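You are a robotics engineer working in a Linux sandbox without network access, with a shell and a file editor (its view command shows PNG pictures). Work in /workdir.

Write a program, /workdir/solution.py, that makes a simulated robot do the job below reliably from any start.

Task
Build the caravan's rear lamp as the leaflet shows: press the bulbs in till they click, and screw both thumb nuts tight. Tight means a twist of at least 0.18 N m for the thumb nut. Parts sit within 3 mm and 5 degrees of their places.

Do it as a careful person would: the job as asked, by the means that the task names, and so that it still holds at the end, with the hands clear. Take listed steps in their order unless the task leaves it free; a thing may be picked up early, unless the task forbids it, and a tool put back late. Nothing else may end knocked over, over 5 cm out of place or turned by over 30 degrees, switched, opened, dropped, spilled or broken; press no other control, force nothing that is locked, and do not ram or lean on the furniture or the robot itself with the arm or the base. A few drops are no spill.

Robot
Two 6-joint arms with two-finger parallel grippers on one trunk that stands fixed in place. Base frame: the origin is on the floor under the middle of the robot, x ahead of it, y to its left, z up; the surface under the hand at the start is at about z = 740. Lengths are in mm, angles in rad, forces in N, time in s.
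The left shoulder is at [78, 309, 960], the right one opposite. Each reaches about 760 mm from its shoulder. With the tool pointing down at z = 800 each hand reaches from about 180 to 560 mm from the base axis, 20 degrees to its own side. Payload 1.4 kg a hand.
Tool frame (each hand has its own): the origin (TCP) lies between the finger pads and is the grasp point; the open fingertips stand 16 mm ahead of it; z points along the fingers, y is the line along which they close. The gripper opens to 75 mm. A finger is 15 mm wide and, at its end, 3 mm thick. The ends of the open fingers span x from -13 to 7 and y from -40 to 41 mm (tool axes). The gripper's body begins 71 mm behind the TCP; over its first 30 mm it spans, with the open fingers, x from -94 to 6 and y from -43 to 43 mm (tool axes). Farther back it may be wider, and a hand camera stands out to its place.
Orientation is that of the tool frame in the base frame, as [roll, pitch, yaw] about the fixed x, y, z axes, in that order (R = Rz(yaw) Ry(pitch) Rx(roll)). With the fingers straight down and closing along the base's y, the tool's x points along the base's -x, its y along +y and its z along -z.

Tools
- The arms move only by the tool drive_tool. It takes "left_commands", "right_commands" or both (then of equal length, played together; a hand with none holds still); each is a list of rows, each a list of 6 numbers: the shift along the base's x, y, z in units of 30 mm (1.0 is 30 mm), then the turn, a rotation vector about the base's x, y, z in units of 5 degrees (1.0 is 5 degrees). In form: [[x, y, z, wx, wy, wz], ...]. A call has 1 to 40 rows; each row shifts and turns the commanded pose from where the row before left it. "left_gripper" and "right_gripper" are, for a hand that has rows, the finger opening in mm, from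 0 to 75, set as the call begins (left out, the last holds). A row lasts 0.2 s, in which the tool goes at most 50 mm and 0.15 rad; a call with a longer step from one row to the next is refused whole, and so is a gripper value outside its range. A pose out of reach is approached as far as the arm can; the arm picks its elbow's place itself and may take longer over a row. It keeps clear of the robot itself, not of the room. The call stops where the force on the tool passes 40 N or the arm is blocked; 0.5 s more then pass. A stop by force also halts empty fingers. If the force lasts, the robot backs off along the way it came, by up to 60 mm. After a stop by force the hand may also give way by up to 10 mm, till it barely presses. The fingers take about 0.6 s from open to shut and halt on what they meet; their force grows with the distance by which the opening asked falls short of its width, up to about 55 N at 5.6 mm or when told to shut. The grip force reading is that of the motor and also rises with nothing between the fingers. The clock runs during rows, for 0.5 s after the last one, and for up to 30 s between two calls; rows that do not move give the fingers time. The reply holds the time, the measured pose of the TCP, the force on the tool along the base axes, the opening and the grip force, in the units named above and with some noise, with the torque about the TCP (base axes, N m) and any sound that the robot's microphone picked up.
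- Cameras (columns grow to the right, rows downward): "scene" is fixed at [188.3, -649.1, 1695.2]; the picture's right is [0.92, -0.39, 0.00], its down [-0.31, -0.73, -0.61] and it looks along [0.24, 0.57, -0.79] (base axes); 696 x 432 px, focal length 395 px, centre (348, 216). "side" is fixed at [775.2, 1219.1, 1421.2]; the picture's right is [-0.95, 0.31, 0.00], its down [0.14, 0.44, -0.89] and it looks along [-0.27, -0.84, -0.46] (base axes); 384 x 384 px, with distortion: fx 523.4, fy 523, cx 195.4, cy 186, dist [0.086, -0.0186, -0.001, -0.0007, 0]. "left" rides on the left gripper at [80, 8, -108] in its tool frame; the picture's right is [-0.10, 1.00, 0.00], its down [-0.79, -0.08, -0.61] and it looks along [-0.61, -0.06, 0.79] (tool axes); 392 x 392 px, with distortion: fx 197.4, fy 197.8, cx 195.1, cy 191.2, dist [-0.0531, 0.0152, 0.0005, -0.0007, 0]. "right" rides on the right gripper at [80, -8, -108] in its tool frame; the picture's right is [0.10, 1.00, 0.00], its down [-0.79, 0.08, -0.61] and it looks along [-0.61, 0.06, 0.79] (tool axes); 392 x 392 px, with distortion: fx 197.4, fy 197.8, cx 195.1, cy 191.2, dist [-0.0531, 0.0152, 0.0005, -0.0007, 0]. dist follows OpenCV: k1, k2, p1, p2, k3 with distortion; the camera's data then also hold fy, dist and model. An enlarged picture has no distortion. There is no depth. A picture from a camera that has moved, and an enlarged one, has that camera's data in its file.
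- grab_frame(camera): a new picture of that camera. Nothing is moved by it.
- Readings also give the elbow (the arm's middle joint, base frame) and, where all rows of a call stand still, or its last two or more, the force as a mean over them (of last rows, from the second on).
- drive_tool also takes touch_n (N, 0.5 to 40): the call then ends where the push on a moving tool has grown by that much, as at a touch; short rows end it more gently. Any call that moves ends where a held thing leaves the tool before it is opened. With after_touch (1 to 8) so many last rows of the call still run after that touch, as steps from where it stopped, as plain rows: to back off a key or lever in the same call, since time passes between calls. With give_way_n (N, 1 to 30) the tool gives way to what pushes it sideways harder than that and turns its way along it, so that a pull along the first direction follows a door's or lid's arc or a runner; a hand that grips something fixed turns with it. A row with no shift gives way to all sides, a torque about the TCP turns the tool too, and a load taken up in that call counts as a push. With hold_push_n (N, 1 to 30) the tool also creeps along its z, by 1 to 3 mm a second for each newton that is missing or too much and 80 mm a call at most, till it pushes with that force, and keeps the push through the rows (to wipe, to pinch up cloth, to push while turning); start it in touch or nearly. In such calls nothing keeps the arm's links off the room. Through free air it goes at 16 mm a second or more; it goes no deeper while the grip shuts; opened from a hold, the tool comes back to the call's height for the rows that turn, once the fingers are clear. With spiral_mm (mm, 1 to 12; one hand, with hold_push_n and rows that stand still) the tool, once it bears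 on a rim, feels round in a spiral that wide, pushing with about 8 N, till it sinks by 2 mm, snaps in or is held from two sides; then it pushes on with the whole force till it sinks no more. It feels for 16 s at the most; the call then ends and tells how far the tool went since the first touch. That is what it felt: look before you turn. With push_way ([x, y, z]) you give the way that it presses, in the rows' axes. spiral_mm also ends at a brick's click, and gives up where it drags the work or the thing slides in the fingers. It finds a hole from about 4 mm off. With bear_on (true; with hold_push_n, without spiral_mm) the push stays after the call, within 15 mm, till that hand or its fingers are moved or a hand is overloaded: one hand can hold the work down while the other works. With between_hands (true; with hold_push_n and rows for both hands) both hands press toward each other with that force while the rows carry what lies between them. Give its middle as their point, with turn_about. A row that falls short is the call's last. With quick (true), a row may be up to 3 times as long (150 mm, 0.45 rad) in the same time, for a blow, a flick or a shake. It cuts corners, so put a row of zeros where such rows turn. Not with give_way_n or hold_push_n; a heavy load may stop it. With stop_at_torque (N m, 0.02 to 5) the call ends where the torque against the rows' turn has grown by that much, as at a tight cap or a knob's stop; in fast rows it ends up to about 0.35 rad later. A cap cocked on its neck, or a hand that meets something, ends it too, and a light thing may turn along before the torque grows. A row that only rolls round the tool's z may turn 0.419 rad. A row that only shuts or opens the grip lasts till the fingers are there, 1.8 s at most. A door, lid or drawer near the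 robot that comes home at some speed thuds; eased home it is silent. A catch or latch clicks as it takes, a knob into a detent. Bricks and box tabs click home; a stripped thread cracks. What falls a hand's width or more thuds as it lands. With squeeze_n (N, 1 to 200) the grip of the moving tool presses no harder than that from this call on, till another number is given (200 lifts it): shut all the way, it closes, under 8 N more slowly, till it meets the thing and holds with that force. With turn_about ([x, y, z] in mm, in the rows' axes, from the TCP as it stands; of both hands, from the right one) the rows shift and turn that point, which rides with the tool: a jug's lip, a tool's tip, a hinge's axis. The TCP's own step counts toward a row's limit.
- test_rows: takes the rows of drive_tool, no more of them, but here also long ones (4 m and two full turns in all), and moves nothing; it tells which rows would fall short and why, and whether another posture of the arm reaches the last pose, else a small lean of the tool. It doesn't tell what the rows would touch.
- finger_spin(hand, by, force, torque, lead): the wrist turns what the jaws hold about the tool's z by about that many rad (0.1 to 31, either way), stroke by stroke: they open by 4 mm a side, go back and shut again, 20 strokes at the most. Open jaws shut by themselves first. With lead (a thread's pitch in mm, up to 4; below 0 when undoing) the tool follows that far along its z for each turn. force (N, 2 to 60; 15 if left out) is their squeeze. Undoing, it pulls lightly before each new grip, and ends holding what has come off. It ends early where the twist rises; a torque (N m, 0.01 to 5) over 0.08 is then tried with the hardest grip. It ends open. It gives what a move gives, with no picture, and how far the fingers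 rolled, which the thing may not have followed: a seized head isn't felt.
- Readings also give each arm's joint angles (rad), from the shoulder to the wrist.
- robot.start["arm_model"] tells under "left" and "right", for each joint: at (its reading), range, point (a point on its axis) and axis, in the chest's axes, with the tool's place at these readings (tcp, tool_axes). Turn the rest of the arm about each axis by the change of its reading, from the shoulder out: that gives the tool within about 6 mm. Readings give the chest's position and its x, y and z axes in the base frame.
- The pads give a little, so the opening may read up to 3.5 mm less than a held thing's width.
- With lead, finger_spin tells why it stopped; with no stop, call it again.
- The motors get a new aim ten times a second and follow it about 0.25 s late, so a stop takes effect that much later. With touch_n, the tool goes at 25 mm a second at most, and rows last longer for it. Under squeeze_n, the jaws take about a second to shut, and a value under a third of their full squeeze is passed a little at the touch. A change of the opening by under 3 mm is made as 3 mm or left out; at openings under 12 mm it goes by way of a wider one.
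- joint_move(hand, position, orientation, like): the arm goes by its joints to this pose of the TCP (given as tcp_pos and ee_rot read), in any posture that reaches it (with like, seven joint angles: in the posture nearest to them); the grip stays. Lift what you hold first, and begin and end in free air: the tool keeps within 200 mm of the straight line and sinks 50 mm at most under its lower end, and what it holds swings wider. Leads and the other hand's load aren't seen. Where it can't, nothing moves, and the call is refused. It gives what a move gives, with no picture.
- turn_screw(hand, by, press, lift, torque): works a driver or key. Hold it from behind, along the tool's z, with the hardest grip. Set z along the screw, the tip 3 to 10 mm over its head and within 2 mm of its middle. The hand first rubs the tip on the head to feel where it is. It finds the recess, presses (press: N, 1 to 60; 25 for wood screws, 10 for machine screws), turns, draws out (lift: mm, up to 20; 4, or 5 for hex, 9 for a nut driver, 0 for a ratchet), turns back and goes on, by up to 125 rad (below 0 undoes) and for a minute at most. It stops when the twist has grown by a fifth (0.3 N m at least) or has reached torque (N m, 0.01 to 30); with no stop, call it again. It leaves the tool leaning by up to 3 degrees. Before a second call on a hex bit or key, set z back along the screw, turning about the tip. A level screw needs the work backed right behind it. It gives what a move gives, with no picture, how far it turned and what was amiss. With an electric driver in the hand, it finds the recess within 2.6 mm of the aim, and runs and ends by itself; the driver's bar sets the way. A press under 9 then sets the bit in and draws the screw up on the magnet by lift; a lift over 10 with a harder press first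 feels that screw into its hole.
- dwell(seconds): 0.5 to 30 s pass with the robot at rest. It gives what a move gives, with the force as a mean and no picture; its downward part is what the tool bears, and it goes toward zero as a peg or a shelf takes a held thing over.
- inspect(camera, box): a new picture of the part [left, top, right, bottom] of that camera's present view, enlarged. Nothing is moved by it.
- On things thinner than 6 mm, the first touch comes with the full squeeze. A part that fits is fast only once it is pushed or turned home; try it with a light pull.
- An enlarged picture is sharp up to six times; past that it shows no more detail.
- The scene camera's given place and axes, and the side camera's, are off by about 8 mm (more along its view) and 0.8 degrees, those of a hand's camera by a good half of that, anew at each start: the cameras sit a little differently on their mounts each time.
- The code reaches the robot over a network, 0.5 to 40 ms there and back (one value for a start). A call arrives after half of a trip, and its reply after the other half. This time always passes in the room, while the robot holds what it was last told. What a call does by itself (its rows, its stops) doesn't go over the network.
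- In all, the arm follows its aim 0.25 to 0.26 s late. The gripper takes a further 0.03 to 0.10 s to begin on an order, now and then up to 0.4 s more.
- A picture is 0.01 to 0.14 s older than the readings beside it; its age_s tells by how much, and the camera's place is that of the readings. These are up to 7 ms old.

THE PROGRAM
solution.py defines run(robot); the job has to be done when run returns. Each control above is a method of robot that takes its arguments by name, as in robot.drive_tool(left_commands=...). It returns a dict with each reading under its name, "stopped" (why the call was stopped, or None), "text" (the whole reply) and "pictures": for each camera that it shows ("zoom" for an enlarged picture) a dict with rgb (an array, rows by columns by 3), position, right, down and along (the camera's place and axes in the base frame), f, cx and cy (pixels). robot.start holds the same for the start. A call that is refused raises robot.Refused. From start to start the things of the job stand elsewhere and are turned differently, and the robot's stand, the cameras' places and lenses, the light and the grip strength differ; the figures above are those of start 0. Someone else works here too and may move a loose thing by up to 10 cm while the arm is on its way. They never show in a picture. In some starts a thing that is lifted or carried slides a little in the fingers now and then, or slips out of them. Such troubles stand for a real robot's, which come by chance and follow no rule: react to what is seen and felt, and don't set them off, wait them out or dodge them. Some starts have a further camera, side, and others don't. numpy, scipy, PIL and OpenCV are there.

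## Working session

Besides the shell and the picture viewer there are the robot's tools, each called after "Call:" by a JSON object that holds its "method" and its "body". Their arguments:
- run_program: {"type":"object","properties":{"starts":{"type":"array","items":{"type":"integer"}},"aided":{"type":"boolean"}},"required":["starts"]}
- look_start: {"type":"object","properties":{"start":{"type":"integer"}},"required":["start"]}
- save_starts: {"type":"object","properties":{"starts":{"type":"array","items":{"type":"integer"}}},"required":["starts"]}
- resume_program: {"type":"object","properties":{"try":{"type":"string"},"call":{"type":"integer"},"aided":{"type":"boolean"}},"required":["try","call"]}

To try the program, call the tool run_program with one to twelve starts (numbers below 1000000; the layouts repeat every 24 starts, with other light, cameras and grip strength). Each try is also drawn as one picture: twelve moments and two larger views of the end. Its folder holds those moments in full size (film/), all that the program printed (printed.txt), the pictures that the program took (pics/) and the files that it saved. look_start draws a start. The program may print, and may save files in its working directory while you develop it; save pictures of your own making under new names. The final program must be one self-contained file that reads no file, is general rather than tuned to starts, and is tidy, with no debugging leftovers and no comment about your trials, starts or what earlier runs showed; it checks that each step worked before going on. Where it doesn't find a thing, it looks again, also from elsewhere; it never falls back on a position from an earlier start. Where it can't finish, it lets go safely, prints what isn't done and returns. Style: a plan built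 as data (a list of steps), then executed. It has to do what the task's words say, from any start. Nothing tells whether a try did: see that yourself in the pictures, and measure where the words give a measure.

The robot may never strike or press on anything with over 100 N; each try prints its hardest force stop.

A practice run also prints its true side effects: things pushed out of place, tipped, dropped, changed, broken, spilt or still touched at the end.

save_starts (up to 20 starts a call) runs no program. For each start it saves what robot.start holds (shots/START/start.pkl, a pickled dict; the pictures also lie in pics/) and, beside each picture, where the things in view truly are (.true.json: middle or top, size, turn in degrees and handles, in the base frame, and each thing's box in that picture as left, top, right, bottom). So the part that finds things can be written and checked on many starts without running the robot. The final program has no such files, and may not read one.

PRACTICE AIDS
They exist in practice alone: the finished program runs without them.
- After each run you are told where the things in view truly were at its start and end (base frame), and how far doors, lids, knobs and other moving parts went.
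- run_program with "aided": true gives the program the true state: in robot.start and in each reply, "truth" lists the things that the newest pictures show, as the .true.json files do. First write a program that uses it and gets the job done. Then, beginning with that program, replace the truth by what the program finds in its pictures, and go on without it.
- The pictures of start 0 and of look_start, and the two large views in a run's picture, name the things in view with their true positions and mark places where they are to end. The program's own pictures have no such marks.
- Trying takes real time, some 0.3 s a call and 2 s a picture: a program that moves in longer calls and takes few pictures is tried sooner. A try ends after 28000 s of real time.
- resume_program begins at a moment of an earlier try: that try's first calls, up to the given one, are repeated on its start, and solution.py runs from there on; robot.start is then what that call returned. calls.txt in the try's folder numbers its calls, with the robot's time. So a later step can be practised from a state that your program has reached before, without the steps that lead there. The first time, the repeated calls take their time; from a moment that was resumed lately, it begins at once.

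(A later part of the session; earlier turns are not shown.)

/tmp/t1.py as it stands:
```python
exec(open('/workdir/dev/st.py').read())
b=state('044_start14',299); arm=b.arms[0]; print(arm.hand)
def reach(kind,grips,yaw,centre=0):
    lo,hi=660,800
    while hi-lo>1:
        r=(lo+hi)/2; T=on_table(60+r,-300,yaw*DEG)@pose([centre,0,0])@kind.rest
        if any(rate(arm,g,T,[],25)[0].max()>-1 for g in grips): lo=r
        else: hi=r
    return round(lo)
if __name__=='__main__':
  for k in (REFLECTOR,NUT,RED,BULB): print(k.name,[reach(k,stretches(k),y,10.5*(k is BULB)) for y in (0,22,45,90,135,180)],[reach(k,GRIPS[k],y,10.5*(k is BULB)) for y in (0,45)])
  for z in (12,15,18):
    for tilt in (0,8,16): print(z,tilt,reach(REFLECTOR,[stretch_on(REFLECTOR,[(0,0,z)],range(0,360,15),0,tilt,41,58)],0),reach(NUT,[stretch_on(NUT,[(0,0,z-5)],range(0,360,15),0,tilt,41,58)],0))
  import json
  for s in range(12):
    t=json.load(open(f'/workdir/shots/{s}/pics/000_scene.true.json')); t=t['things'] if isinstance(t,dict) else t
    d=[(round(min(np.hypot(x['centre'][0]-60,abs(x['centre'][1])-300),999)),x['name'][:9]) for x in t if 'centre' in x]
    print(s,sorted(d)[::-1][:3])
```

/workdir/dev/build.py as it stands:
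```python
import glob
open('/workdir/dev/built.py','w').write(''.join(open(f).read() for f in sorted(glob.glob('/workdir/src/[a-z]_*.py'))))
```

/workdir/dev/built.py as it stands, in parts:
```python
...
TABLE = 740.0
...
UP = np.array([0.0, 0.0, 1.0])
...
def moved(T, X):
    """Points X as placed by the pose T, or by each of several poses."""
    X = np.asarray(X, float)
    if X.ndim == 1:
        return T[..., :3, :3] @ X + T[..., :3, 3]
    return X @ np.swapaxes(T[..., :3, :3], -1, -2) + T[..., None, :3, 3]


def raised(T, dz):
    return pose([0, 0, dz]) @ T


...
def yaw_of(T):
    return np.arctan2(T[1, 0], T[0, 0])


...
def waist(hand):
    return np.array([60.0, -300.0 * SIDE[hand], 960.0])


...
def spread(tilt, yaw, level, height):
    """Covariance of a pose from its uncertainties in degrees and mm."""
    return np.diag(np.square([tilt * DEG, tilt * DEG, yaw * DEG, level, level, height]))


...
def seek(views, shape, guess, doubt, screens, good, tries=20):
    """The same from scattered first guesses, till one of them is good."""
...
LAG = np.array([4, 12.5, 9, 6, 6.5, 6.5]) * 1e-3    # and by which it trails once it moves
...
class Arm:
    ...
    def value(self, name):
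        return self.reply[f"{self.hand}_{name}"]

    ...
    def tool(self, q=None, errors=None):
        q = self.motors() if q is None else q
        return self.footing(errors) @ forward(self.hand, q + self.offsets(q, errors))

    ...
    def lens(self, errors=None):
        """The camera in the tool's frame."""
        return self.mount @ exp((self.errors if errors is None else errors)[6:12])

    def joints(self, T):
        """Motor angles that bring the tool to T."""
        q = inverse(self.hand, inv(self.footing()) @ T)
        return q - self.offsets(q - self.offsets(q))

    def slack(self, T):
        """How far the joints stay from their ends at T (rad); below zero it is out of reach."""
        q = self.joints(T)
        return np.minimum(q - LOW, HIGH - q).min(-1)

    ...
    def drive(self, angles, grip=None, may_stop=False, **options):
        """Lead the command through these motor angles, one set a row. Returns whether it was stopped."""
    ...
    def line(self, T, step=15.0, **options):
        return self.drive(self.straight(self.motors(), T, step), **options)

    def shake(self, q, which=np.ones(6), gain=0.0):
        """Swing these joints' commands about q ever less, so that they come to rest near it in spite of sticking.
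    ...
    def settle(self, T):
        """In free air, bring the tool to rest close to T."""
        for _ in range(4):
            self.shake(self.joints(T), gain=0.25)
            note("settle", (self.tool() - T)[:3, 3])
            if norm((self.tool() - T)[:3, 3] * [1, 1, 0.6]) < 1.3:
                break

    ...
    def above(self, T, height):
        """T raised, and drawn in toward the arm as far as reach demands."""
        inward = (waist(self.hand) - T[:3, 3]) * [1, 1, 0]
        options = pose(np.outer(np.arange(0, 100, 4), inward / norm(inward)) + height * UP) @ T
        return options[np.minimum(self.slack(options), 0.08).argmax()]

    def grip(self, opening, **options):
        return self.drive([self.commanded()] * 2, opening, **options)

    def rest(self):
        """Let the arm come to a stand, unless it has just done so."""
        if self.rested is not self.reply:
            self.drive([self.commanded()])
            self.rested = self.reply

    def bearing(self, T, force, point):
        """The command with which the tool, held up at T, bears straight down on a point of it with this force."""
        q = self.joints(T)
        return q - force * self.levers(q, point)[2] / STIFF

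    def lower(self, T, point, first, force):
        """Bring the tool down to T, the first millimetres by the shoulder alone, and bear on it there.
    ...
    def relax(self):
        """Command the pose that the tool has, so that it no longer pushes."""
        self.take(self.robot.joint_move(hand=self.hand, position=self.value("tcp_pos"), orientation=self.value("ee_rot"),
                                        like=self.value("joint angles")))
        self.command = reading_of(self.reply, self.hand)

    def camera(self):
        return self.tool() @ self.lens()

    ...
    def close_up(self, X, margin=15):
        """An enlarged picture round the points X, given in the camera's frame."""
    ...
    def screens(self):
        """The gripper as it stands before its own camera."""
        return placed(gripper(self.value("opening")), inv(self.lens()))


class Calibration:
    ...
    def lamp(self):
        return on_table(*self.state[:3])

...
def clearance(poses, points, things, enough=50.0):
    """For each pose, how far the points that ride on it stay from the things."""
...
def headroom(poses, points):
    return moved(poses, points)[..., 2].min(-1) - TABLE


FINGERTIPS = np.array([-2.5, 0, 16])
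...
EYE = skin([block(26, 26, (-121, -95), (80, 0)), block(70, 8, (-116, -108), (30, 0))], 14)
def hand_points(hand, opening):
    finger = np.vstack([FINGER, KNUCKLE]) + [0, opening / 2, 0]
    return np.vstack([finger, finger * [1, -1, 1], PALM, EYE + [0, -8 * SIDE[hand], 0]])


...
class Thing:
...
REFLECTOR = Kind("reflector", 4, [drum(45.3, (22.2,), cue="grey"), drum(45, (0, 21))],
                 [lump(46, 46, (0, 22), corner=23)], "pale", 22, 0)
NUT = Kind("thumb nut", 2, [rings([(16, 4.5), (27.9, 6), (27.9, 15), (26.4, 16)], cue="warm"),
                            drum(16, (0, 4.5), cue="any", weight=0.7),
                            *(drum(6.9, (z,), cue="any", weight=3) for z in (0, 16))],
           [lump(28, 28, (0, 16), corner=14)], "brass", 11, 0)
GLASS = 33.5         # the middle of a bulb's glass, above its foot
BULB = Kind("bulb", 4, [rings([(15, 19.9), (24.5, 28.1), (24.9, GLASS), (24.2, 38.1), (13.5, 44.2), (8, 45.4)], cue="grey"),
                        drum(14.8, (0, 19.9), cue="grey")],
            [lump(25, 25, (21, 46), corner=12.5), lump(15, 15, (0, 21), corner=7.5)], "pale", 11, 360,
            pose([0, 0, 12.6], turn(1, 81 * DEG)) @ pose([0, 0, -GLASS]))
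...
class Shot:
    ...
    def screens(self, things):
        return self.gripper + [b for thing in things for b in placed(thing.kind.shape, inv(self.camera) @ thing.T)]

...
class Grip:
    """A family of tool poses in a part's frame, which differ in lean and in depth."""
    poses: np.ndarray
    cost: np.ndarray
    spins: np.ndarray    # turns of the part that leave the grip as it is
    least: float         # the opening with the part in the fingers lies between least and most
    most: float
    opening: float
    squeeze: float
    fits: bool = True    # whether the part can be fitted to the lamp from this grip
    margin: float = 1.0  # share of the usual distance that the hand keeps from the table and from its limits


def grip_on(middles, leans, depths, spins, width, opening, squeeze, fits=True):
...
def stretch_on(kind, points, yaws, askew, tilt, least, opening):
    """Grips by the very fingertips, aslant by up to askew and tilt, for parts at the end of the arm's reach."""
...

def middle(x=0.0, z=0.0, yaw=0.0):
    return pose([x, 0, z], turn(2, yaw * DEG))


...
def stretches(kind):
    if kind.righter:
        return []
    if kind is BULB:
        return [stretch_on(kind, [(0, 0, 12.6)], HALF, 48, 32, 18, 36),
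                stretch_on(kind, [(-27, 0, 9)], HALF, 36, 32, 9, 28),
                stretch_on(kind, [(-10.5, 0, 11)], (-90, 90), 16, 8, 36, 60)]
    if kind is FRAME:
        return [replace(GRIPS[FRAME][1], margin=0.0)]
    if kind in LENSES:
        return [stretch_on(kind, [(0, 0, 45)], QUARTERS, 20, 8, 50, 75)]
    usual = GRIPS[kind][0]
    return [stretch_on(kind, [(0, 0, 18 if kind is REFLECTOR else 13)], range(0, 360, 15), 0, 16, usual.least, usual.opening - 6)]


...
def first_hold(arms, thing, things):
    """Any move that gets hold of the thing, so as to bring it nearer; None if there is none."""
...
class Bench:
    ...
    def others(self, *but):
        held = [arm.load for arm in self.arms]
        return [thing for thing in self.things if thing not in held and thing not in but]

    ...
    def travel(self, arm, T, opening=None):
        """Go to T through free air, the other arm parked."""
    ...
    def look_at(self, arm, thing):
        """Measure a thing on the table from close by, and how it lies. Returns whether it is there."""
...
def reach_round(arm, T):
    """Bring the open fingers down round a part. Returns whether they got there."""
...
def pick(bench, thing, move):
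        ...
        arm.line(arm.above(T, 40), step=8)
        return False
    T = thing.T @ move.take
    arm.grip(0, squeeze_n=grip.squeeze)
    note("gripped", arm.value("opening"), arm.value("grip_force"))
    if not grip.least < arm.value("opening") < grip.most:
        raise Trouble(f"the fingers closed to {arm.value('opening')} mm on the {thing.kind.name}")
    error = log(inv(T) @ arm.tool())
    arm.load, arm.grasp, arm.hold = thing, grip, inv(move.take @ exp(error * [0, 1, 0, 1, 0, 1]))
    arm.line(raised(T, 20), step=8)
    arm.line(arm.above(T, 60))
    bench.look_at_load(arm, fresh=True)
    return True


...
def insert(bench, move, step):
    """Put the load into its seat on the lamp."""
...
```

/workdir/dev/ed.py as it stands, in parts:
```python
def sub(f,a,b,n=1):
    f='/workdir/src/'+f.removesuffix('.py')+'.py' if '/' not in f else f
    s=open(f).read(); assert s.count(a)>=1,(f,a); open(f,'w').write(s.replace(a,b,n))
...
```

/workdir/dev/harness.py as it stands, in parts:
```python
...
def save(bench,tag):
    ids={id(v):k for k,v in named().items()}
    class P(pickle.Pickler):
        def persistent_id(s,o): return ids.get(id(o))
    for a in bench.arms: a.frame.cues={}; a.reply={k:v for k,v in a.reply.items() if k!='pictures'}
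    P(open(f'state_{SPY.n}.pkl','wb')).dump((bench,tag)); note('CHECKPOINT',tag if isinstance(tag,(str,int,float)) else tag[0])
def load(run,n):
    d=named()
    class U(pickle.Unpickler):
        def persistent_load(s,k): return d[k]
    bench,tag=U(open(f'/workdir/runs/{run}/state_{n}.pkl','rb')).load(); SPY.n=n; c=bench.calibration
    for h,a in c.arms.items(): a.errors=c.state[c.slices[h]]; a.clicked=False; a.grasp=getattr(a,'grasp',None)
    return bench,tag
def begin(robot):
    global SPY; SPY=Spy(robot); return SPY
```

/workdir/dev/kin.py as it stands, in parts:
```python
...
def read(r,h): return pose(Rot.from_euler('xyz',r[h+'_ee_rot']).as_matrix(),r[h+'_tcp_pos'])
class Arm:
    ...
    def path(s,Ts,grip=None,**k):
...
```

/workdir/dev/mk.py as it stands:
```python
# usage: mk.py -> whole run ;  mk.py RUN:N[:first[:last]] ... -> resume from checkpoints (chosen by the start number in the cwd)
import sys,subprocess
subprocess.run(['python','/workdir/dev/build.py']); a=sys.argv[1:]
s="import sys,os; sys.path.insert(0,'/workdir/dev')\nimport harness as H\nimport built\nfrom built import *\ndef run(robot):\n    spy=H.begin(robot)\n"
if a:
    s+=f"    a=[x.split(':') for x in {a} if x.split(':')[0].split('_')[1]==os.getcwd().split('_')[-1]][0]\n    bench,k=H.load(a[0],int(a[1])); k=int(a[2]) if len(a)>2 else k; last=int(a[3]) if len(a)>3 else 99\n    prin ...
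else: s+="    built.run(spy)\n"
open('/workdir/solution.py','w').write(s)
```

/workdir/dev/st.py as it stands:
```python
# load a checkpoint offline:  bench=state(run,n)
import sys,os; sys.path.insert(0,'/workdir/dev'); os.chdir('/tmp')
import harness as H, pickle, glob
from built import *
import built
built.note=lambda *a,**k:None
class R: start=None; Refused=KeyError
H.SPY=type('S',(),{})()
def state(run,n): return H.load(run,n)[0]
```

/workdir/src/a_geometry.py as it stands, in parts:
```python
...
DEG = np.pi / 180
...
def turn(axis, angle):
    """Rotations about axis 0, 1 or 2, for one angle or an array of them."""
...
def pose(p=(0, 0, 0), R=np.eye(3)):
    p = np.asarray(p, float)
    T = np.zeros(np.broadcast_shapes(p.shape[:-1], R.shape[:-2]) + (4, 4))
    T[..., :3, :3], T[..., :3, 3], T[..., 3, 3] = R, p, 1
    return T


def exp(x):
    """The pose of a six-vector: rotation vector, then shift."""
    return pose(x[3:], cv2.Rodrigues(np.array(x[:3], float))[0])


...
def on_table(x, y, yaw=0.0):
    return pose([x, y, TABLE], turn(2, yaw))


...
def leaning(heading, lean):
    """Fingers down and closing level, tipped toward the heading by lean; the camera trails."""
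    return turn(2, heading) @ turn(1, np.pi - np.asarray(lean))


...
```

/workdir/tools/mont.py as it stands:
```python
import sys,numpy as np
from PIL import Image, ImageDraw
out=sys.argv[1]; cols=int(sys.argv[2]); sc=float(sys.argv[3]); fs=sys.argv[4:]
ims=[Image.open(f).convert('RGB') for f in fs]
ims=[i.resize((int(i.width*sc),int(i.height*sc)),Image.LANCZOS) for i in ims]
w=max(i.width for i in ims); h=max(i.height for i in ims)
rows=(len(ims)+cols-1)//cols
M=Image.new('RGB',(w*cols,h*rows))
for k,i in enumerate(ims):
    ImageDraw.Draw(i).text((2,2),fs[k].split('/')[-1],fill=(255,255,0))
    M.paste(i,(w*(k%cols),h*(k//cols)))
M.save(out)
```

```bash
cd /workdir && cat dev/ed.py | head -20; cat > /tmp/e.py <<'E'
from ed import *
sub('h_grasps','''    margin: float = 1.0  # share of the usual distance that the hand keeps from the table and from its limits
''','''    margin: float = 1.0  # share of the usual distance that the hand keeps from the table and from its limits
    swung: np.ndarray = None     # the tool's pose in the part's frame once the part has swung round in the closing fingers
''')
sub('h_grasps','''def middle(x=0.0''','''def rim_pinch(roll):
    """Grips on the near wall of a far reflector, one finger above the other: so rolled, the hand reaches farthest."""
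    leans = np.arange(0, 57, 2)
    poses = pose([-21, 0, 22], leaning(0, leans * DEG) @ turn(2, roll * DEG)) @ pose([2.5, 0, -8])
    return Grip(poses[10:], (leans[10:] / 60) ** 2, pose(R=turn(2, np.array(ROUND) * DEG)), 1, 10, 28, 25, False, 0.0, poses[0])


def middle(x=0.0''')
sub('h_grasps','''    usual = GRIPS[kind][0]
    return [stretch_on(kind, [(0, 0, 18 if kind is REFLECTOR else 13)], range(0, 360, 15), 0, 16, usual.least, usual.opening - 6)]
''','''    if kind is REFLECTOR:
        return [rim_pinch(-90), rim_pinch(90)]
    return [stretch_on(kind, [(0, 0, 13)], range(0, 360, 15), 0, 16, GRIPS[NUT][0].least, 40)]
''')
sub('j_hands','''    arm.load, arm.grasp, arm.hold = thing, grip, inv(move.take @ exp(error * [0, 1, 0, 1, 0, 1]))
''','''    arm.load, arm.grasp = thing, grip
    arm.hold = inv(move.take @ exp(error * [0, 1, 0, 1, 0, 1]) if grip.swung is None else grip.swung)
''')
E
PYTHONPATH=dev python /tmp/e.py; grep -n "def leaning" -A6 src/a_geometry.py; python dev/mk.py 044_start14:299:5:6 044_start12:270:5:6; cat > /tmp/t2.py <<'E'
exec(open('/tmp/t1.py').read().split('if __name__')[0])
print(reach(REFLECTOR,stretches(REFLECTOR),0))
for r in range(670,780,10):
    T=on_table(60+r,-300); t=Thing(REFLECTOR,T); m=first_hold(b.arms,t,[])
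    if m: P=T@m.take; print(r,round(m.merit,2),m.grip.opening,round(np.degrees(np.arccos(-P[2,2]))),np.round(arm.joints(P),2).tolist(),P[:3,3])
E
python /tmp/t2.py
```

```text
def sub(f,a,b,n=1):
    f='/workdir/src/'+f.removesuffix('.py')+'.py' if '/' not in f else f
    s=open(f).read(); assert s.count(a)>=1,(f,a); open(f,'w').write(s.replace(a,b,n))
def cut(f,a,b,new):
    f='/workdir/src/'+f.removesuffix('.py')+'.py'; s=open(f).read(); i=s.index(a); j=s.index(b,i) if b else len(s); open(f,'w').write(s[:i]+new+s[j:])
78:def leaning(heading, lean):
79-    """Fingers down and closing level, tipped toward the heading by lean; the camera trails."""
80-    return turn(2, heading) @ turn(1, np.pi - np.asarray(lean))
81-
82-
83-def between(A, B, share):
84-    """The pose that share of the way from A to B, on a straight line."""
right
763
670 1.72 28 32 [0.07, 1.24, 0.86, 0.48, -0.05, -1.65] [ 705.6 -306.8  768.8]
680 1.68 28 34 [0.07, 1.26, 0.83, 0.45, -0.05, -1.65] [ 715.3 -306.9  768.6]
690 1.6 28 38 [0.06, 1.26, 0.88, 0.33, -0.06, -1.65] [ 724.9 -307.   768.3]
700 1.56 28 40 [0.06, 1.29, 0.83, 0.31, -0.07, -1.65] [ 734.7 -307.   768.1]
710 1.47 28 42 [0.06, 1.33, 0.79, 0.29, -0.07, -1.64] [ 744.5 -307.   767.9]
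720 1.4 28 46 [0.06, 1.34, 0.81, 0.18, -0.08, -1.64] [ 754.1 -307.1  767.6]
730 1.31 28 50 [0.05, 1.36, 0.82, 0.08, -0.09, -1.63] [ 763.7 -307.2  767.1]
740 1.19 28 54 [0.05, 1.39, 0.82, -0.02, -0.1, -1.63] [ 773.4 -307.2  766.7]
750 1.01 28 56 [0.05, 1.44, 0.73, -0.02, -0.1, -1.62] [ 783.2 -307.3  766.5]
760 0.68 28 56 [0.05, 1.53, 0.54, 0.08, -0.1, -1.62] [ 793.2 -307.3  766.5]
```

Call:
{"method": "resume_program", "body": {"try": "044_start14", "call": 299}}

```text
start 14: the program ran to its end; ended at 804 s after 306 calls; force stops 0; side effects: none; picture: runs/045_start14/film.png
truly, at the start (base frame, mm): lamp reflector middle [724.0, 389.0, 751.0], turned 95.0 degrees; orange lens middle [483.0, -236.0, 769.0], turned -87.0 degrees; lamp reflector middle [297.0, 226.0, 751.0], turned 122.0 degrees; red lens middle [517.0, 380.0, 769.0], turned 20.0 degrees; lamp reflector middle [572.0, -181.0, 751.0], turned -79.0 degrees; white lens middle [578.0, 557.0, 769.0], turned 23.0 degrees; lamp reflector middle [788.0, -354.0, 751.0], turned 157.0 degrees; red lens middle [316.0, -114.0, 769.0], turned 175.0 degrees; lens frame middle [668.0, 59.0, 746.0], turned -93.0 degrees; light bulb middle [498.0, -429.0, 751.0], turned 61.0 degrees; light bulb middle [565.0, -472.0, 751.0], turned -166.0 degrees; light bulb middle [294.0, -271.0, 751.0], turned -91.0 degrees; light bulb middle [588.0, -288.0, 751.0], turned -56.0 degrees; thumb nut middle [415.0, 499.0, 748.0], turned 35.0 degrees; thumb nut middle [581.0, 301.0, 748.0], turned 59.0 degrees; bulb holder middle [540.0, -355.0, 748.0], turned -90.0 degrees
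truly, at the end (base frame, mm): lamp reflector middle [494.0, 143.0, 776.0], turned -9.0 degrees; orange lens middle [483.0, -236.0, 769.0], turned -87.0 degrees; lamp reflector middle [495.0, 81.0, 776.0], turned -12.0 degrees; red lens middle [515.0, 380.0, 769.0], turned 19.0 degrees; lamp reflector middle [495.0, 20.0, 776.0], turned -55.0 degrees; white lens middle [578.0, 557.0, 769.0], turned 23.0 degrees; lamp reflector middle [840.0, -371.0, 751.0], turned 125.0 degrees; red lens middle [316.0, -114.0, 769.0], turned 175.0 degrees; lens frame middle [668.0, 59.0, 746.0], turned -93.0 degrees; light bulb middle [498.0, -429.0, 751.0], turned 61.0 degrees; light bulb middle [565.0, -472.0, 751.0], turned -166.0 degrees; light bulb middle [294.0, -271.0, 751.0], turned -91.0 degrees; light bulb middle [588.0, -288.0, 751.0], turned -56.0 degrees; thumb nut middle [415.0, 499.0, 748.0], turned 35.0 degrees; thumb nut middle [581.0, 301.0, 748.0], turned 59.0 degrees; bulb holder middle [540.0, -355.0, 748.0], turned -90.0 degrees
reflector 4 over its socket: the fingers closed to 0.0 mm on the reflector
reflector 4 over its socket: the fingers closed to 0.9 mm on the reflector
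reflector 4 over its socket: the fingers closed to 0.0 mm on the reflector
reflector 4 over its socket: the fingers closed to 0.0 mm on the reflector
reflector 4 over its socket: no part is found that can be taken to its place
reflector 4 over its socket: no part is found that can be taken to its place
undone 1
```

```bash
cd /workdir && tools/lg 045_start14 "move|reached|gripped|TROUBLE|set down|look |survey|settle|load " 150 | head -40; ls runs/045_start14/o | tr '\n' ' '; ls runs/045_start14/film; python tools/mont.py /tmp/m.png 4 0.9 $(ls runs/045_start14/o/*look.png | head -4)
```

```text
#299 0s move reflector [ 786.3 -370.9  740. ] 1.31 right False 28 50.00 False
#302 426s look reflector (0, array([-1.6, -1.2,  0. ]))
#305 430s settle [1.7 0.6 1. ]
#306 433s settle [-0.2  0.5 -3.1]
#307 435s settle [ 0.8  0.6 -1.8]
#308 437s settle [-0.2  0.1 -2.5]
#308 437s reached [-0.3  0.1 -2.6]
#309 439s gripped 0.00 46.40
#309 439s TROUBLE reflector 4 over its socket the fingers closed to 0.0 mm on the reflector
#363 492s survey []
#363 492s move reflector [ 806.1 -369.4  740. ] 1.03 right False 28 56.00 False
#367 512s look reflector (0, array([-1.8,  2.4,  0. ]))
#370 517s settle [ 1.8 -0.4  5.7]
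#371 520s settle [ 1.5 -0.3  4.3]
#372 522s settle [1.2 0.1 3.8]
#373 524s settle [ 0.1 -0.   1.4]
#373 524s reached [ 0.1 -0.   1.4]
#374 526s gripped 0.90 0.00
#374 526s TROUBLE reflector 4 over its socket the fingers closed to 0.9 mm on the reflector
#428 577s survey []
#428 577s move reflector [ 812.3 -370.6  740. ] 0.87 right False 28 56.00 False
#432 596s look reflector (0, array([-1.7,  1.3,  0. ]))
#435 601s settle [-0.2  0.3  0.9]
#435 601s reached [-0.2  0.3  0.9]
#436 604s gripped 0.00 0.10
#436 604s TROUBLE reflector 4 over its socket the fingers closed to 0.0 mm on the reflector
#490 654s survey []
#490 654s move reflector [ 819.1 -374.   740. ] 0.48 right False 28 56.00 False
#494 675s look reflector (0, array([-1.4,  1.9,  0. ]))
#497 680s settle [ 2.7 -1.   5.8]
#498 682s settle [ 0.8 -1.1  1.4]
#499 684s settle [-0.1 -0.2 -1.9]
#499 684s reached [-0.1 -0.2 -1.9]
#500 686s gripped 0.00 46.10
#500 686s TROUBLE reflector 4 over its socket the fingers closed to 0.0 mm on the reflector
#554 737s survey []
#554 737s TROUBLE reflector 4 over its socket no part is found that can be taken to its place
#604 792s survey []
#604 792s TROUBLE reflector 4 over its socket no part is found that can be taken to its place
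0302_look.pkl 0302_look.png 0367_look.pkl 0367_look.png 0432_look.pkl 0432_look.png 0494_look.pkl 0494_look.png 00_0s.png
01_31s.png
02_73s.png
03_104s.png
04_151s.png
05_190s.png
06_270s.png
07_341s.png
08_425s.png
09_535s.png
10_669s.png
11_804s.png
```

View /tmp/m.png

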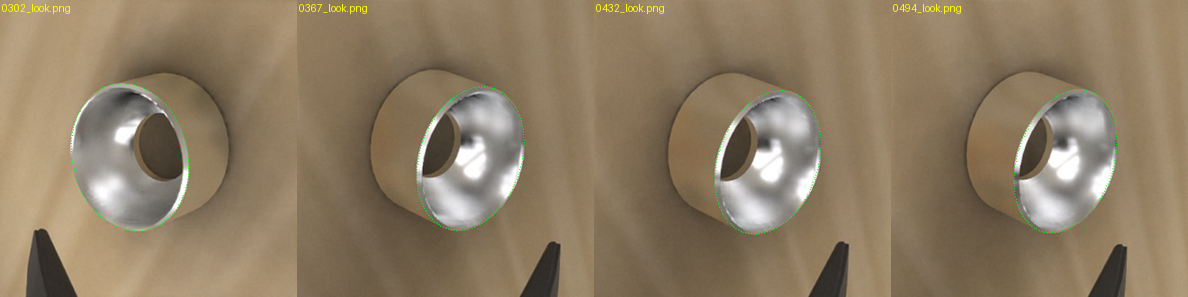

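```bash
cd /workdir && cat > solution.py <<'E'
import sys,os; sys.path.insert(0,'/workdir/dev')
import harness as H
import built
from built import *
from PIL import Image
def snap(arm,name,thing=None,bench=None):
    arm.rest(); v=arm.close_up(moved(inv(arm.lens()),np.array([[-30,-35,10],[30,35,30.]])),10)
    Image.fromarray(v.rgb).resize((330,330)).save(name+'.png')
    if thing:
        C=inv(arm.camera())@thing.T
        f=seek([v],thing.kind.shape,C,spread(1,1,4,4),arm.screens(),0.8,10); print(name,round(f.share,2),(arm.camera()@f.T-thing.T)[:3,3],arm.value('opening'))
def run(robot):
    spy=H.begin(robot); bench,k=H.load('044_start14',299)
    thing=[t for t in bench.things if t.kind is REFLECTOR and not t.fitted][0]
    move=first_hold(bench.arms,thing,bench.things); arm=move.arm
    bench.travel(arm,arm.above(thing.T@move.take,60),28); bench.look_at(arm,thing)
    T=thing.T@move.take; arm.line(arm.above(T,30)); snap(arm,'a0',thing); reach_round(arm,T); print((arm.tool()-T)[:3,3]); snap(arm,'a1',thing)
    for i,o in enumerate((20,14,0)):
        arm.grip(o,squeeze_n=25); snap(arm,f'b{i}',thing)
    arm.line(raised(T,20),step=8); snap(arm,'c')
E
```

```text
(no output)
```

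Call:
{"method": "resume_program", "body": {"try": "044_start14", "call": 299}}

```text
start 14: the program ran to its end; ended at 447 s after 25 calls; force stops 0; side effects: none; picture: runs/046_start14/film.png
truly, at the start (base frame, mm): lamp reflector middle [724.0, 389.0, 751.0], turned 95.0 degrees; orange lens middle [483.0, -236.0, 769.0], turned -87.0 degrees; lamp reflector middle [297.0, 226.0, 751.0], turned 122.0 degrees; red lens middle [517.0, 380.0, 769.0], turned 20.0 degrees; lamp reflector middle [572.0, -181.0, 751.0], turned -79.0 degrees; white lens middle [578.0, 557.0, 769.0], turned 23.0 degrees; lamp reflector middle [788.0, -354.0, 751.0], turned 157.0 degrees; red lens middle [316.0, -114.0, 769.0], turned 175.0 degrees; lens frame middle [668.0, 59.0, 746.0], turned -93.0 degrees; light bulb middle [498.0, -429.0, 751.0], turned 61.0 degrees; light bulb middle [565.0, -472.0, 751.0], turned -166.0 degrees; light bulb middle [294.0, -271.0, 751.0], turned -91.0 degrees; light bulb middle [588.0, -288.0, 751.0], turned -56.0 degrees; thumb nut middle [415.0, 499.0, 748.0], turned 35.0 degrees; thumb nut middle [581.0, 301.0, 748.0], turned 59.0 degrees; bulb holder middle [540.0, -355.0, 748.0], turned -90.0 degrees
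truly, at the end (base frame, mm): lamp reflector middle [494.0, 143.0, 776.0], turned -9.0 degrees; orange lens middle [483.0, -236.0, 769.0], turned -87.0 degrees; lamp reflector middle [495.0, 81.0, 776.0], turned -12.0 degrees; red lens middle [515.0, 380.0, 769.0], turned 19.0 degrees; lamp reflector middle [495.0, 20.0, 776.0], turned -55.0 degrees; white lens middle [578.0, 557.0, 769.0], turned 23.0 degrees; lamp reflector middle [808.0, -357.0, 763.0], turned 154.0 degrees; red lens middle [316.0, -114.0, 769.0], turned 175.0 degrees; lens frame middle [668.0, 59.0, 746.0], turned -93.0 degrees; light bulb middle [498.0, -429.0, 751.0], turned 61.0 degrees; light bulb middle [565.0, -472.0, 751.0], turned -166.0 degrees; light bulb middle [294.0, -271.0, 751.0], turned -91.0 degrees; light bulb middle [588.0, -288.0, 751.0], turned -56.0 degrees; thumb nut middle [415.0, 499.0, 748.0], turned 35.0 degrees; thumb nut middle [581.0, 301.0, 748.0], turned 59.0 degrees; bulb holder middle [540.0, -355.0, 748.0], turned -90.0 degrees
a0 0.96 [ 0.7  0.6 -0.3] 27.3
[-0.3 -0.3 -2.5]
a1 0.84 [0.3 0.8 0.7] 27.3
b0 0.91 [0.2 0.6 0.8] 20.1
b1 0.85 [0.6 0.5 0.8] 13.3
b2 0.28 [ 7.4 -8.3 -2.5] 0.0
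```

```bash
cd /workdir/runs/046_start14 && python ../../tools/mont.py /tmp/m.png 6 0.7 a0.png a1.png b0.png b1.png b2.png c.png
```

```text
(no output)
```

View /tmp/m.png

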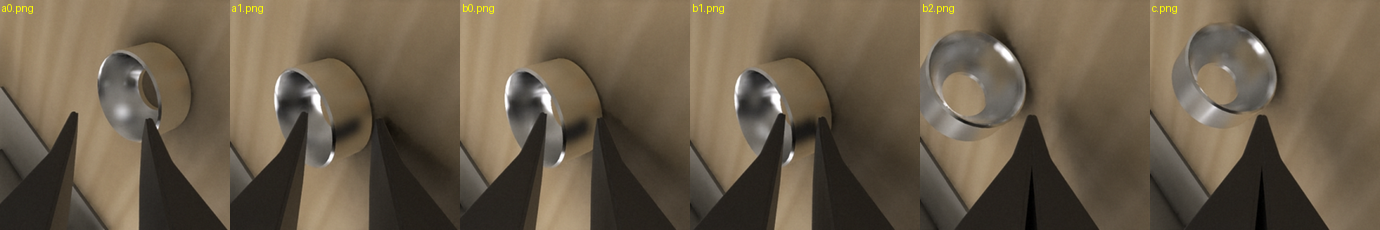

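```bash
cd /workdir && cp src_bak3/h_grasps.py src_bak3/j_hands.py src/ && python dev/build.py && cat > solution.py <<'E'
import sys,os; sys.path.insert(0,'/workdir/dev')
import harness as H
import built
from built import *
from PIL import Image
def snap(arm,name):
    arm.rest(); v=arm.close_up(moved(inv(arm.lens()),np.array([[-30,-35,10],[30,35,30.]])),10)
    Image.fromarray(v.rgb).resize((330,330)).save(name+'.png')
def rake(bench,arm,thing,ahead,z,force,leans,tag,centre=(0,0,0)):
    def tools():
        P=moved(thing.T,np.array(centre,float)); w=(P-waist(arm.hand))*[1,1,0]; w/=norm(w); P=P*[1,1,0]+ahead*w+(TABLE+z)*UP
        lean,roll,skew=(a.ravel() for a in np.meshgrid(leans,(-90,90),(-10,-5,0,5,10)))
        return w,pose(P,leaning(np.arctan2(w[1],w[0])+skew*DEG,lean*DEG)@turn(2,roll*DEG))@pose(-FINGERTIPS)
    w,T=tools(); m=np.minimum(arm.slack(T),0.3)+np.minimum(clearance(T,hand_points(arm.hand,0),bench.others(thing)),15)/50; k=m.argmax()
    bench.travel(arm,arm.above(T[k],60),0); bench.look_at(arm,thing); w,T=tools(); T=T[k]; P0=thing.T[:3,3].copy()
    print(tag,np.round(arm.joints(T),2).tolist(),round(np.degrees(np.arccos(-T[2,2]))))
    arm.line(raised(T,18),step=10); arm.settle(raised(T,8)); print(arm.lower(T,FINGERTIPS,0,force)); snap(arm,tag+'0')
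    way=pose(-np.outer(np.linspace(0,50,14),w))@T; q=arm.joints(way)
    rows=np.array([arm.bearing(P,force,FINGERTIPS) for P in way[1:]])+LAG*np.tanh(np.diff(q,axis=0)/0.002)
    arm.drive(rows[:6]); print((arm.tool()-way[6])[:3,3]); snap(arm,tag+'1'); arm.drive(rows[6:]); print((arm.tool()-way[-1])[:3,3]); snap(arm,tag+'2')
    arm.line(raised(way[-1],25),step=6); snap(arm,tag+'3'); arm.line(arm.above(way[-1],60))
    thing.T=pose(-45*w)@thing.T; print(bench.look_at(arm,thing),(thing.T[:3,3]-P0)@w)
def run(robot):
    spy=H.begin(robot); bench,k=H.load('044_start14',299); R,L=bench.arms
    get=lambda kind,x,y: min((t for t in bench.things if t.kind is kind),key=lambda t:norm(t.T[:2,3]-[x,y]))
    rake(bench,R,get(REFLECTOR,788,-354),-6,15,1.0,[46,50],'a')
    rake(bench,R,get(BULB,565,-472),2,27,3.0,[46,50],'b',(0,0,GLASS))
    rake(bench,L,get(NUT,581,301),6,18,3.0,[56,60],'c')
E
```

```text
(no output)
```

Call:
{"method": "resume_program", "body": {"try": "044_start14", "call": 299}}

```text
start 14: the program ran to its end; ended at 506 s after 66 calls; force stops 0; side effects: none; picture: runs/047_start14/film.png
truly, at the start (base frame, mm): lamp reflector middle [724.0, 389.0, 751.0], turned 95.0 degrees; orange lens middle [483.0, -236.0, 769.0], turned -87.0 degrees; lamp reflector middle [297.0, 226.0, 751.0], turned 122.0 degrees; red lens middle [517.0, 380.0, 769.0], turned 20.0 degrees; lamp reflector middle [572.0, -181.0, 751.0], turned -79.0 degrees; white lens middle [578.0, 557.0, 769.0], turned 23.0 degrees; lamp reflector middle [788.0, -354.0, 751.0], turned 157.0 degrees; red lens middle [316.0, -114.0, 769.0], turned 175.0 degrees; lens frame middle [668.0, 59.0, 746.0], turned -93.0 degrees; light bulb middle [498.0, -429.0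, 751.0], turned 61.0 degrees; light bulb middle [565.0, -472.0, 751.0], turned -166.0 degrees; light bulb middle [294.0, -271.0, 751.0], turned -91.0 degrees; light bulb middle [588.0, -288.0, 751.0], turned -56.0 degrees; thumb nut middle [415.0, 499.0, 748.0], turned 35.0 degrees; thumb nut middle [581.0, 301.0, 748.0], turned 59.0 degrees; bulb holder middle [540.0, -355.0, 748.0], turned -90.0 degrees
truly, at the end (base frame, mm): lamp reflector middle [494.0, 143.0, 776.0], turned -9.0 degrees; orange lens middle [483.0, -236.0, 769.0], turned -87.0 degrees; lamp reflector middle [495.0, 81.0, 776.0], turned -12.0 degrees; red lens middle [515.0, 380.0, 769.0], turned 19.0 degrees; lamp reflector middle [495.0, 20.0, 776.0], turned -55.0 degrees; white lens middle [578.0, 557.0, 769.0], turned 23.0 degrees; lamp reflector middle [753.0, -362.0, 763.0], turned 86.0 degrees; red lens middle [316.0, -114.0, 769.0], turned 175.0 degrees; lens frame middle [668.0, 59.0, 746.0], turned -93.0 degrees; light bulb middle [499.0, -430.0, 751.0], turned 37.0 degrees; light bulb middle [556.0, -468.0, 751.0], turned 161.0 degrees; light bulb middle [294.0, -271.0, 751.0], turned -91.0 degrees; light bulb middle [588.0, -288.0, 751.0], turned -56.0 degrees; thumb nut middle [415.0, 499.0, 748.0], turned 35.0 degrees; thumb nut middle [580.0, 301.0, 748.0], turned 64.0 degrees; bulb holder middle [540.0, -355.0, 748.0], turned -90.0 degrees
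a [-0.04, 1.41, 0.73, 0.12, -0.08, -1.63] 50
[ 2.1 -0.8  0.9]
[-1.7 -1.8 -5.6]
[ -5.5  -1.9 -13.3]
False -45.00000000000003
b [-0.15, 0.8, 1.9, -0.35, 0.26, -1.31] 46
[-1.6  0.8 -3.2]
[-11.    2.7 -16.4]
[-11.3   0.6 -16.3]
False -45.000000000000014
c [-0.03, 0.86, 2.1, -0.74, 0.13, 1.67] 56
[-1.3  1.  -2.3]
[-11.3   2.6 -14.3]
[-11.8   2.6 -17.6]
False -45.00000000000002
```

```bash
cd /workdir/runs/047_start14 && python ../../tools/mont.py /tmp/m.png 4 0.65 a?.png b?.png c?.png
```

```text
(no output)
```

View /tmp/m.png

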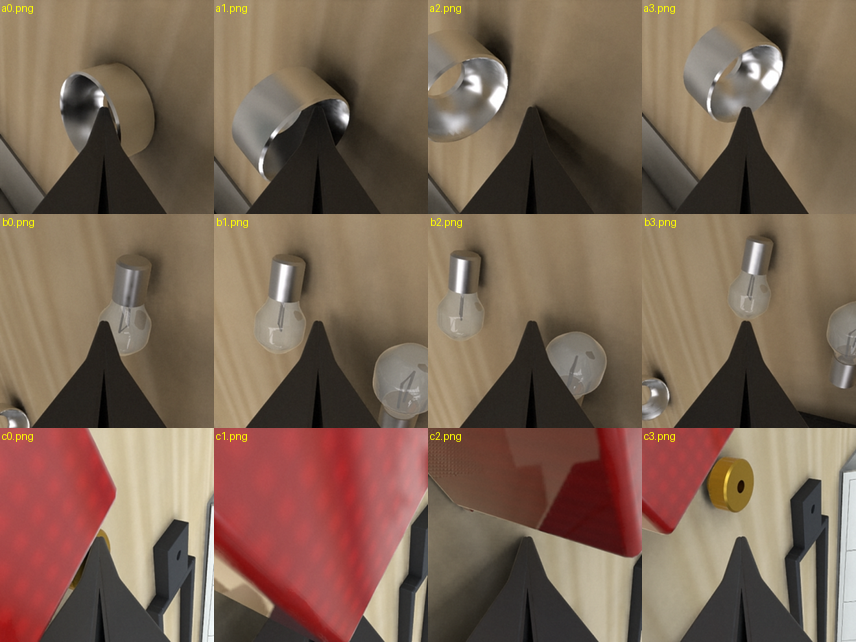

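```bash
cd /workdir && cat > /tmp/t3.py <<'E'
exec(open('/workdir/dev/st.py').read())
out=[]
for d in sorted(glob.glob('/workdir/runs/0[34]*_start*')):
    f=glob.glob(d+'/state_*.pkl')
    if not f: continue
    try: b=state(d.split('/')[-1],int(f[0].split('_')[-1][:-4]))
    except Exception as e: continue
    out.append((int(d.split('start')[-1]),round(b.lamp.T[0,3]-494.5),round(np.degrees(yaw_of(b.lamp.T)),1)))
print(sorted(dict((o[0],o) for o in out).values()))
E
python /tmp/t3.py; cat > solution.py <<'E'
import sys,os; sys.path.insert(0,'/workdir/dev')
import harness as H
import built
from built import *
from PIL import Image
def snap(arm,name):
    arm.rest(); v=arm.close_up(moved(inv(arm.lens()),np.array([[-30,-35,10],[30,35,30.]])),10)
    Image.fromarray(v.rgb).resize((330,330)).save(name+'.png')
def test(bench,arm,thing,short,low,top,lean,opening,squeeze,tag,back=3):
    def tool():
        P=thing.T[:3,3]; w=(P-waist(arm.hand))*[1,1,0]; w/=norm(w)
        return w,pose(P-(short+(top-low)/np.tan(lean*DEG))*w+low*UP,leaning(np.arctan2(w[1],w[0]),lean*DEG))@pose([-5,0,-16])
    w,T=tool(); bench.travel(arm,arm.above(T,60),opening)
    if not bench.look_at(arm,thing): print('lost'); return False
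    w,T=tool(); P0=thing.T[:3,3].copy()
    arm.line(arm.above(T,30)); reach_round(arm,T); e=(arm.tool()-T)[:3,3]; arm.grip(0,squeeze_n=squeeze); o=arm.value('opening'); snap(arm,tag+'0')
    U=pose(-20*w)@T; arm.line(raised(U,15),step=5); snap(arm,tag+'1'); o2=arm.value('opening'); U=pose(-back*w)@T; arm.line(raised(U,8),step=5); arm.lower(U,(0,0,0),0,0.5)
    arm.relax(); arm.grip(opening); arm.line(arm.above(U,22),step=6); arm.line(arm.above(U,60))
    print(tag,short,low,round(arm.slack(T),2),e,o,o2,bench.look_at(arm,thing),round((thing.T[:3,3]-P0)@w,1)); return True
def run(robot):
    spy=H.begin(robot); bench,k=H.load('044_start14',299); R,L=bench.arms
    get=lambda kind,x,y: min((t for t in bench.things if t.kind is kind),key=lambda t:norm(t.T[:2,3]-[x,y]))
    t=get(REFLECTOR,788,-354)
    for i,(short,low) in enumerate(((0,14),(4,14),(7,14),(10,14),(10,17),(13,14))):
        if not test(bench,R,t,short,low,22,57,58,12,f'a{i}'): break
    t=get(NUT,581,301); t.T=pose([0,0,0])@t.T
E
```

```text
[(6, 0, np.float64(0.0)), (8, -1, np.float64(0.6)), (9, -15, np.float64(0.4)), (10, 2, np.float64(2.0)), (11, -1, np.float64(-0.3)), (12, -8, np.float64(-0.8)), (14, 7, np.float64(-1.2)), (24, 2, np.float64(0.1)), (25, 5, np.float64(-1.7)), (26, 8, np.float64(-0.5)), (27, -6, np.float64(1.4)), (28, 8, np.float64(-0.8)), (29, 8, np.float64(-1.8)), (31, -6, np.float64(0.4)), (33, -14, np.float64(-1.5)), (35, -1, np.float64(-0.2)), (49, 6, np.float64(-2.1)), (54, 0, np.float64(-0.0)), (56, -1, np.float64(0.6)), (58, 2, np.float64(2.2))]
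```

Call:
{"method": "resume_program", "body": {"try": "044_start14", "call": 299}}

```text
start 14: the program ran to its end; ended at 606 s after 136 calls; force stops 0; side effects: none; picture: runs/048_start14/film.png
truly, at the start (base frame, mm): lamp reflector middle [724.0, 389.0, 751.0], turned 95.0 degrees; orange lens middle [483.0, -236.0, 769.0], turned -87.0 degrees; lamp reflector middle [297.0, 226.0, 751.0], turned 122.0 degrees; red lens middle [517.0, 380.0, 769.0], turned 20.0 degrees; lamp reflector middle [572.0, -181.0, 751.0], turned -79.0 degrees; white lens middle [578.0, 557.0, 769.0], turned 23.0 degrees; lamp reflector middle [788.0, -354.0, 751.0], turned 157.0 degrees; red lens middle [316.0, -114.0, 769.0], turned 175.0 degrees; lens frame middle [668.0, 59.0, 746.0], turned -93.0 degrees; light bulb middle [498.0, -429.0, 751.0], turned 61.0 degrees; light bulb middle [565.0, -472.0, 751.0], turned -166.0 degrees; light bulb middle [294.0, -271.0, 751.0], turned -91.0 degrees; light bulb middle [588.0, -288.0, 751.0], turned -56.0 degrees; thumb nut middle [415.0, 499.0, 748.0], turned 35.0 degrees; thumb nut middle [581.0, 301.0, 748.0], turned 59.0 degrees; bulb holder middle [540.0, -355.0, 748.0], turned -90.0 degrees
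truly, at the end (base frame, mm): lamp reflector middle [494.0, 143.0, 776.0], turned -9.0 degrees; orange lens middle [483.0, -236.0, 769.0], turned -87.0 degrees; lamp reflector middle [495.0, 81.0, 776.0], turned -12.0 degrees; red lens middle [515.0, 380.0, 769.0], turned 19.0 degrees; lamp reflector middle [495.0, 20.0, 776.0], turned -55.0 degrees; white lens middle [578.0, 557.0, 769.0], turned 23.0 degrees; lamp reflector middle [807.0, -359.0, 751.0], turned -163.0 degrees; red lens middle [316.0, -114.0, 769.0], turned 175.0 degrees; lens frame middle [668.0, 59.0, 746.0], turned -93.0 degrees; light bulb middle [498.0, -429.0, 751.0], turned 61.0 degrees; light bulb middle [565.0, -472.0, 751.0], turned -166.0 degrees; light bulb middle [294.0, -271.0, 751.0], turned -91.0 degrees; light bulb middle [588.0, -288.0, 751.0], turned -56.0 degrees; thumb nut middle [415.0, 499.0, 748.0], turned 35.0 degrees; thumb nut middle [581.0, 301.0, 748.0], turned 59.0 degrees; bulb holder middle [517.0, -354.0, 748.0], turned -91.0 degrees
a0 0 14 -0.02 [ 0.7  0.6 -0.3] 42.5 42.5 True 1.8
a1 4 14 0.06 [-0.5 -0.2 -1.3] 0.0 0.0 True 17.1
a2 7 14 -0.32 [-13.4   0.7 -16.4] 0.0 0.0 True 4.4
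a3 10 14 -0.32 [-12.6   2.  -17.3] 0.0 0.0 True 3.4
a4 10 17 -0.32 [-20.    2.9 -19.7] 0.0 0.0 True 0.9
a5 13 14 -0.27 [ -9.3  -0.9 -15.8] 0.0 0.0 True 3.4
```

```bash
cd /workdir/runs/048_start14 && python ../../tools/mont.py /tmp/m.png 6 0.6 a?0.png a?1.png
```

```text
(no output)
```

View /tmp/m.png

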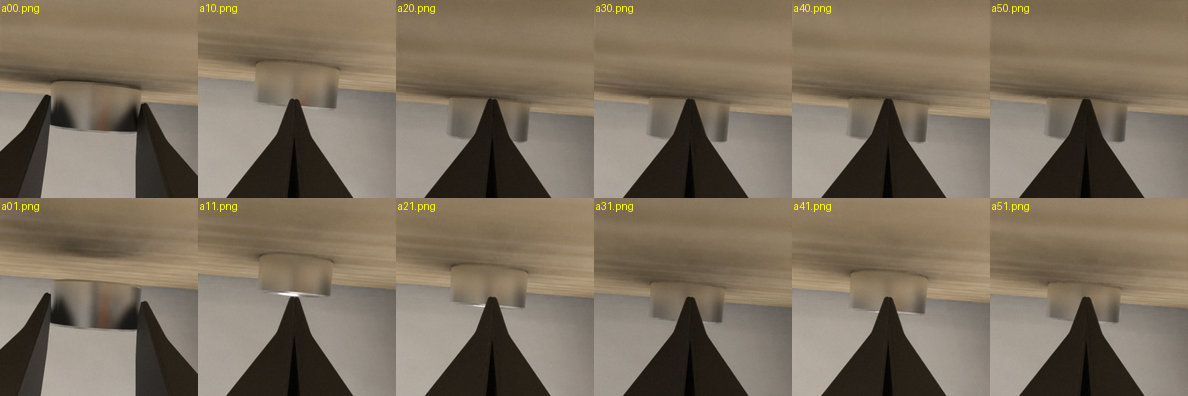

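```bash
cd /workdir && cat > solution.py <<'E'
import sys,os; sys.path.insert(0,'/workdir/dev')
import harness as H
import built
from built import *
def run(robot):
    spy=H.begin(robot); bench,k=H.load('044_start14',299); arm,L=bench.arms
    for lean in (66,):
      for slant in (0,12,-12):
        w=np.array([np.cos(-0.42),np.sin(-0.42),0]); P=waist('right')*[1,1,0]+w*690+TABLE*UP
        def tool(low): return pose(P+low*UP,turn(2,-0.42)@turn(0,slant*DEG)@leaning(0,lean*DEG))@pose([-5,0,-16])
        T=tool(50); print('room',clearance(T[None],hand_points('right',58),bench.things),arm.slack(T))
        bench.travel(arm,arm.above(T,60),40); arm.line(T); out=[]
        for low in (46,42,38,34,30,26,22,18):
            T=tool(low); arm.shake(arm.joints(T)); C=T@arm.mount
            out.append((round(C[2,3]-TABLE,1),round((arm.tool()@arm.mount)[2,3]-TABLE,1),round(headroom(arm.tool()[None],EYE+[0,-8,0])[0],1)))
        print(lean,slant,[tuple(map(float,o)) for o in out],arm.camera()[2,3]-TABLE); arm.line(tool(60))
E
```

```text
(no output)
```

Call:
{"method": "resume_program", "body": {"try": "044_start14", "call": 299}}

```text
start 14: the program ran to its end; ended at 492 s after 33 calls; force stops 0; side effects: none; picture: runs/049_start14/film.png
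truly, at the start (base frame, mm): lamp reflector middle [724.0, 389.0, 751.0], turned 95.0 degrees; orange lens middle [483.0, -236.0, 769.0], turned -87.0 degrees; lamp reflector middle [297.0, 226.0, 751.0], turned 122.0 degrees; red lens middle [517.0, 380.0, 769.0], turned 20.0 degrees; lamp reflector middle [572.0, -181.0, 751.0], turned -79.0 degrees; white lens middle [578.0, 557.0, 769.0], turned 23.0 degrees; lamp reflector middle [788.0, -354.0, 751.0], turned 157.0 degrees; red lens middle [316.0, -114.0, 769.0], turned 175.0 degrees; lens frame middle [668.0, 59.0, 746.0], turned -93.0 degrees; light bulb middle [498.0, -429.0, 751.0], turned 61.0 degrees; light bulb middle [565.0, -472.0, 751.0], turned -166.0 degrees; light bulb middle [294.0, -271.0, 751.0], turned -91.0 degrees; light bulb middle [588.0, -288.0, 751.0], turned -56.0 degrees; thumb nut middle [415.0, 499.0, 748.0], turned 35.0 degrees; thumb nut middle [581.0, 301.0, 748.0], turned 59.0 degrees; bulb holder middle [540.0, -355.0, 748.0], turned -90.0 degrees
truly, at the end (base frame, mm): lamp reflector middle [494.0, 143.0, 776.0], turned -9.0 degrees; orange lens middle [483.0, -236.0, 769.0], turned -87.0 degrees; lamp reflector middle [495.0, 81.0, 776.0], turned -12.0 degrees; red lens middle [515.0, 380.0, 769.0], turned 19.0 degrees; lamp reflector middle [495.0, 20.0, 776.0], turned -55.0 degrees; white lens middle [578.0, 557.0, 769.0], turned 23.0 degrees; lamp reflector middle [788.0, -354.0, 751.0], turned 157.0 degrees; red lens middle [316.0, -114.0, 769.0], turned 175.0 degrees; lens frame middle [668.0, 59.0, 746.0], turned -93.0 degrees; light bulb middle [498.0, -429.0, 751.0], turned 61.0 degrees; light bulb middle [565.0, -472.0, 751.0], turned -166.0 degrees;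 light bulb middle [294.0, -271.0, 751.0], turned -91.0 degrees; light bulb middle [588.0, -288.0, 751.0], turned -56.0 degrees; thumb nut middle [415.0, 499.0, 748.0], turned 35.0 degrees; thumb nut middle [581.0, 301.0, 748.0], turned 59.0 degrees; bulb holder middle [540.0, -355.0, 748.0], turned -90.0 degrees
room [13.1] 0.6736552974362815
66 0 [(29.1, 31.7, 13.4), (25.1, 26.8, 8.5), (21.1, 23.2, 4.9), (17.1, 18.3, -0.0), (13.1, 16.0, -2.3), (9.1, 15.2, -3.0), (5.1, 15.0, -3.2), (1.1, 15.0, -3.2)] 11.475859594855478
room [12.5] 0.6694522851206297
66 12 [(27.8, 26.8, 6.2), (23.8, 26.0, 5.4), (19.8, 21.4, 0.8), (15.8, 19.1, -1.4), (11.8, 14.2, -6.4), (7.8, 13.8, -6.7), (3.8, 13.7, -6.8), (-0.2, 13.7, -6.8)] 10.361734763859772
room [16.3] 0.6695193919548064
66 -12 [(31.1, 31.2, 10.6), (27.1, 28.4, 7.8), (23.1, 26.2, 5.7), (19.1, 22.1, 1.6), (15.1, 16.7, -3.8), (11.1, 16.2, -4.3), (7.1, 16.2, -4.3), (3.1, 16.2, -4.2)] 12.515717546113024
```

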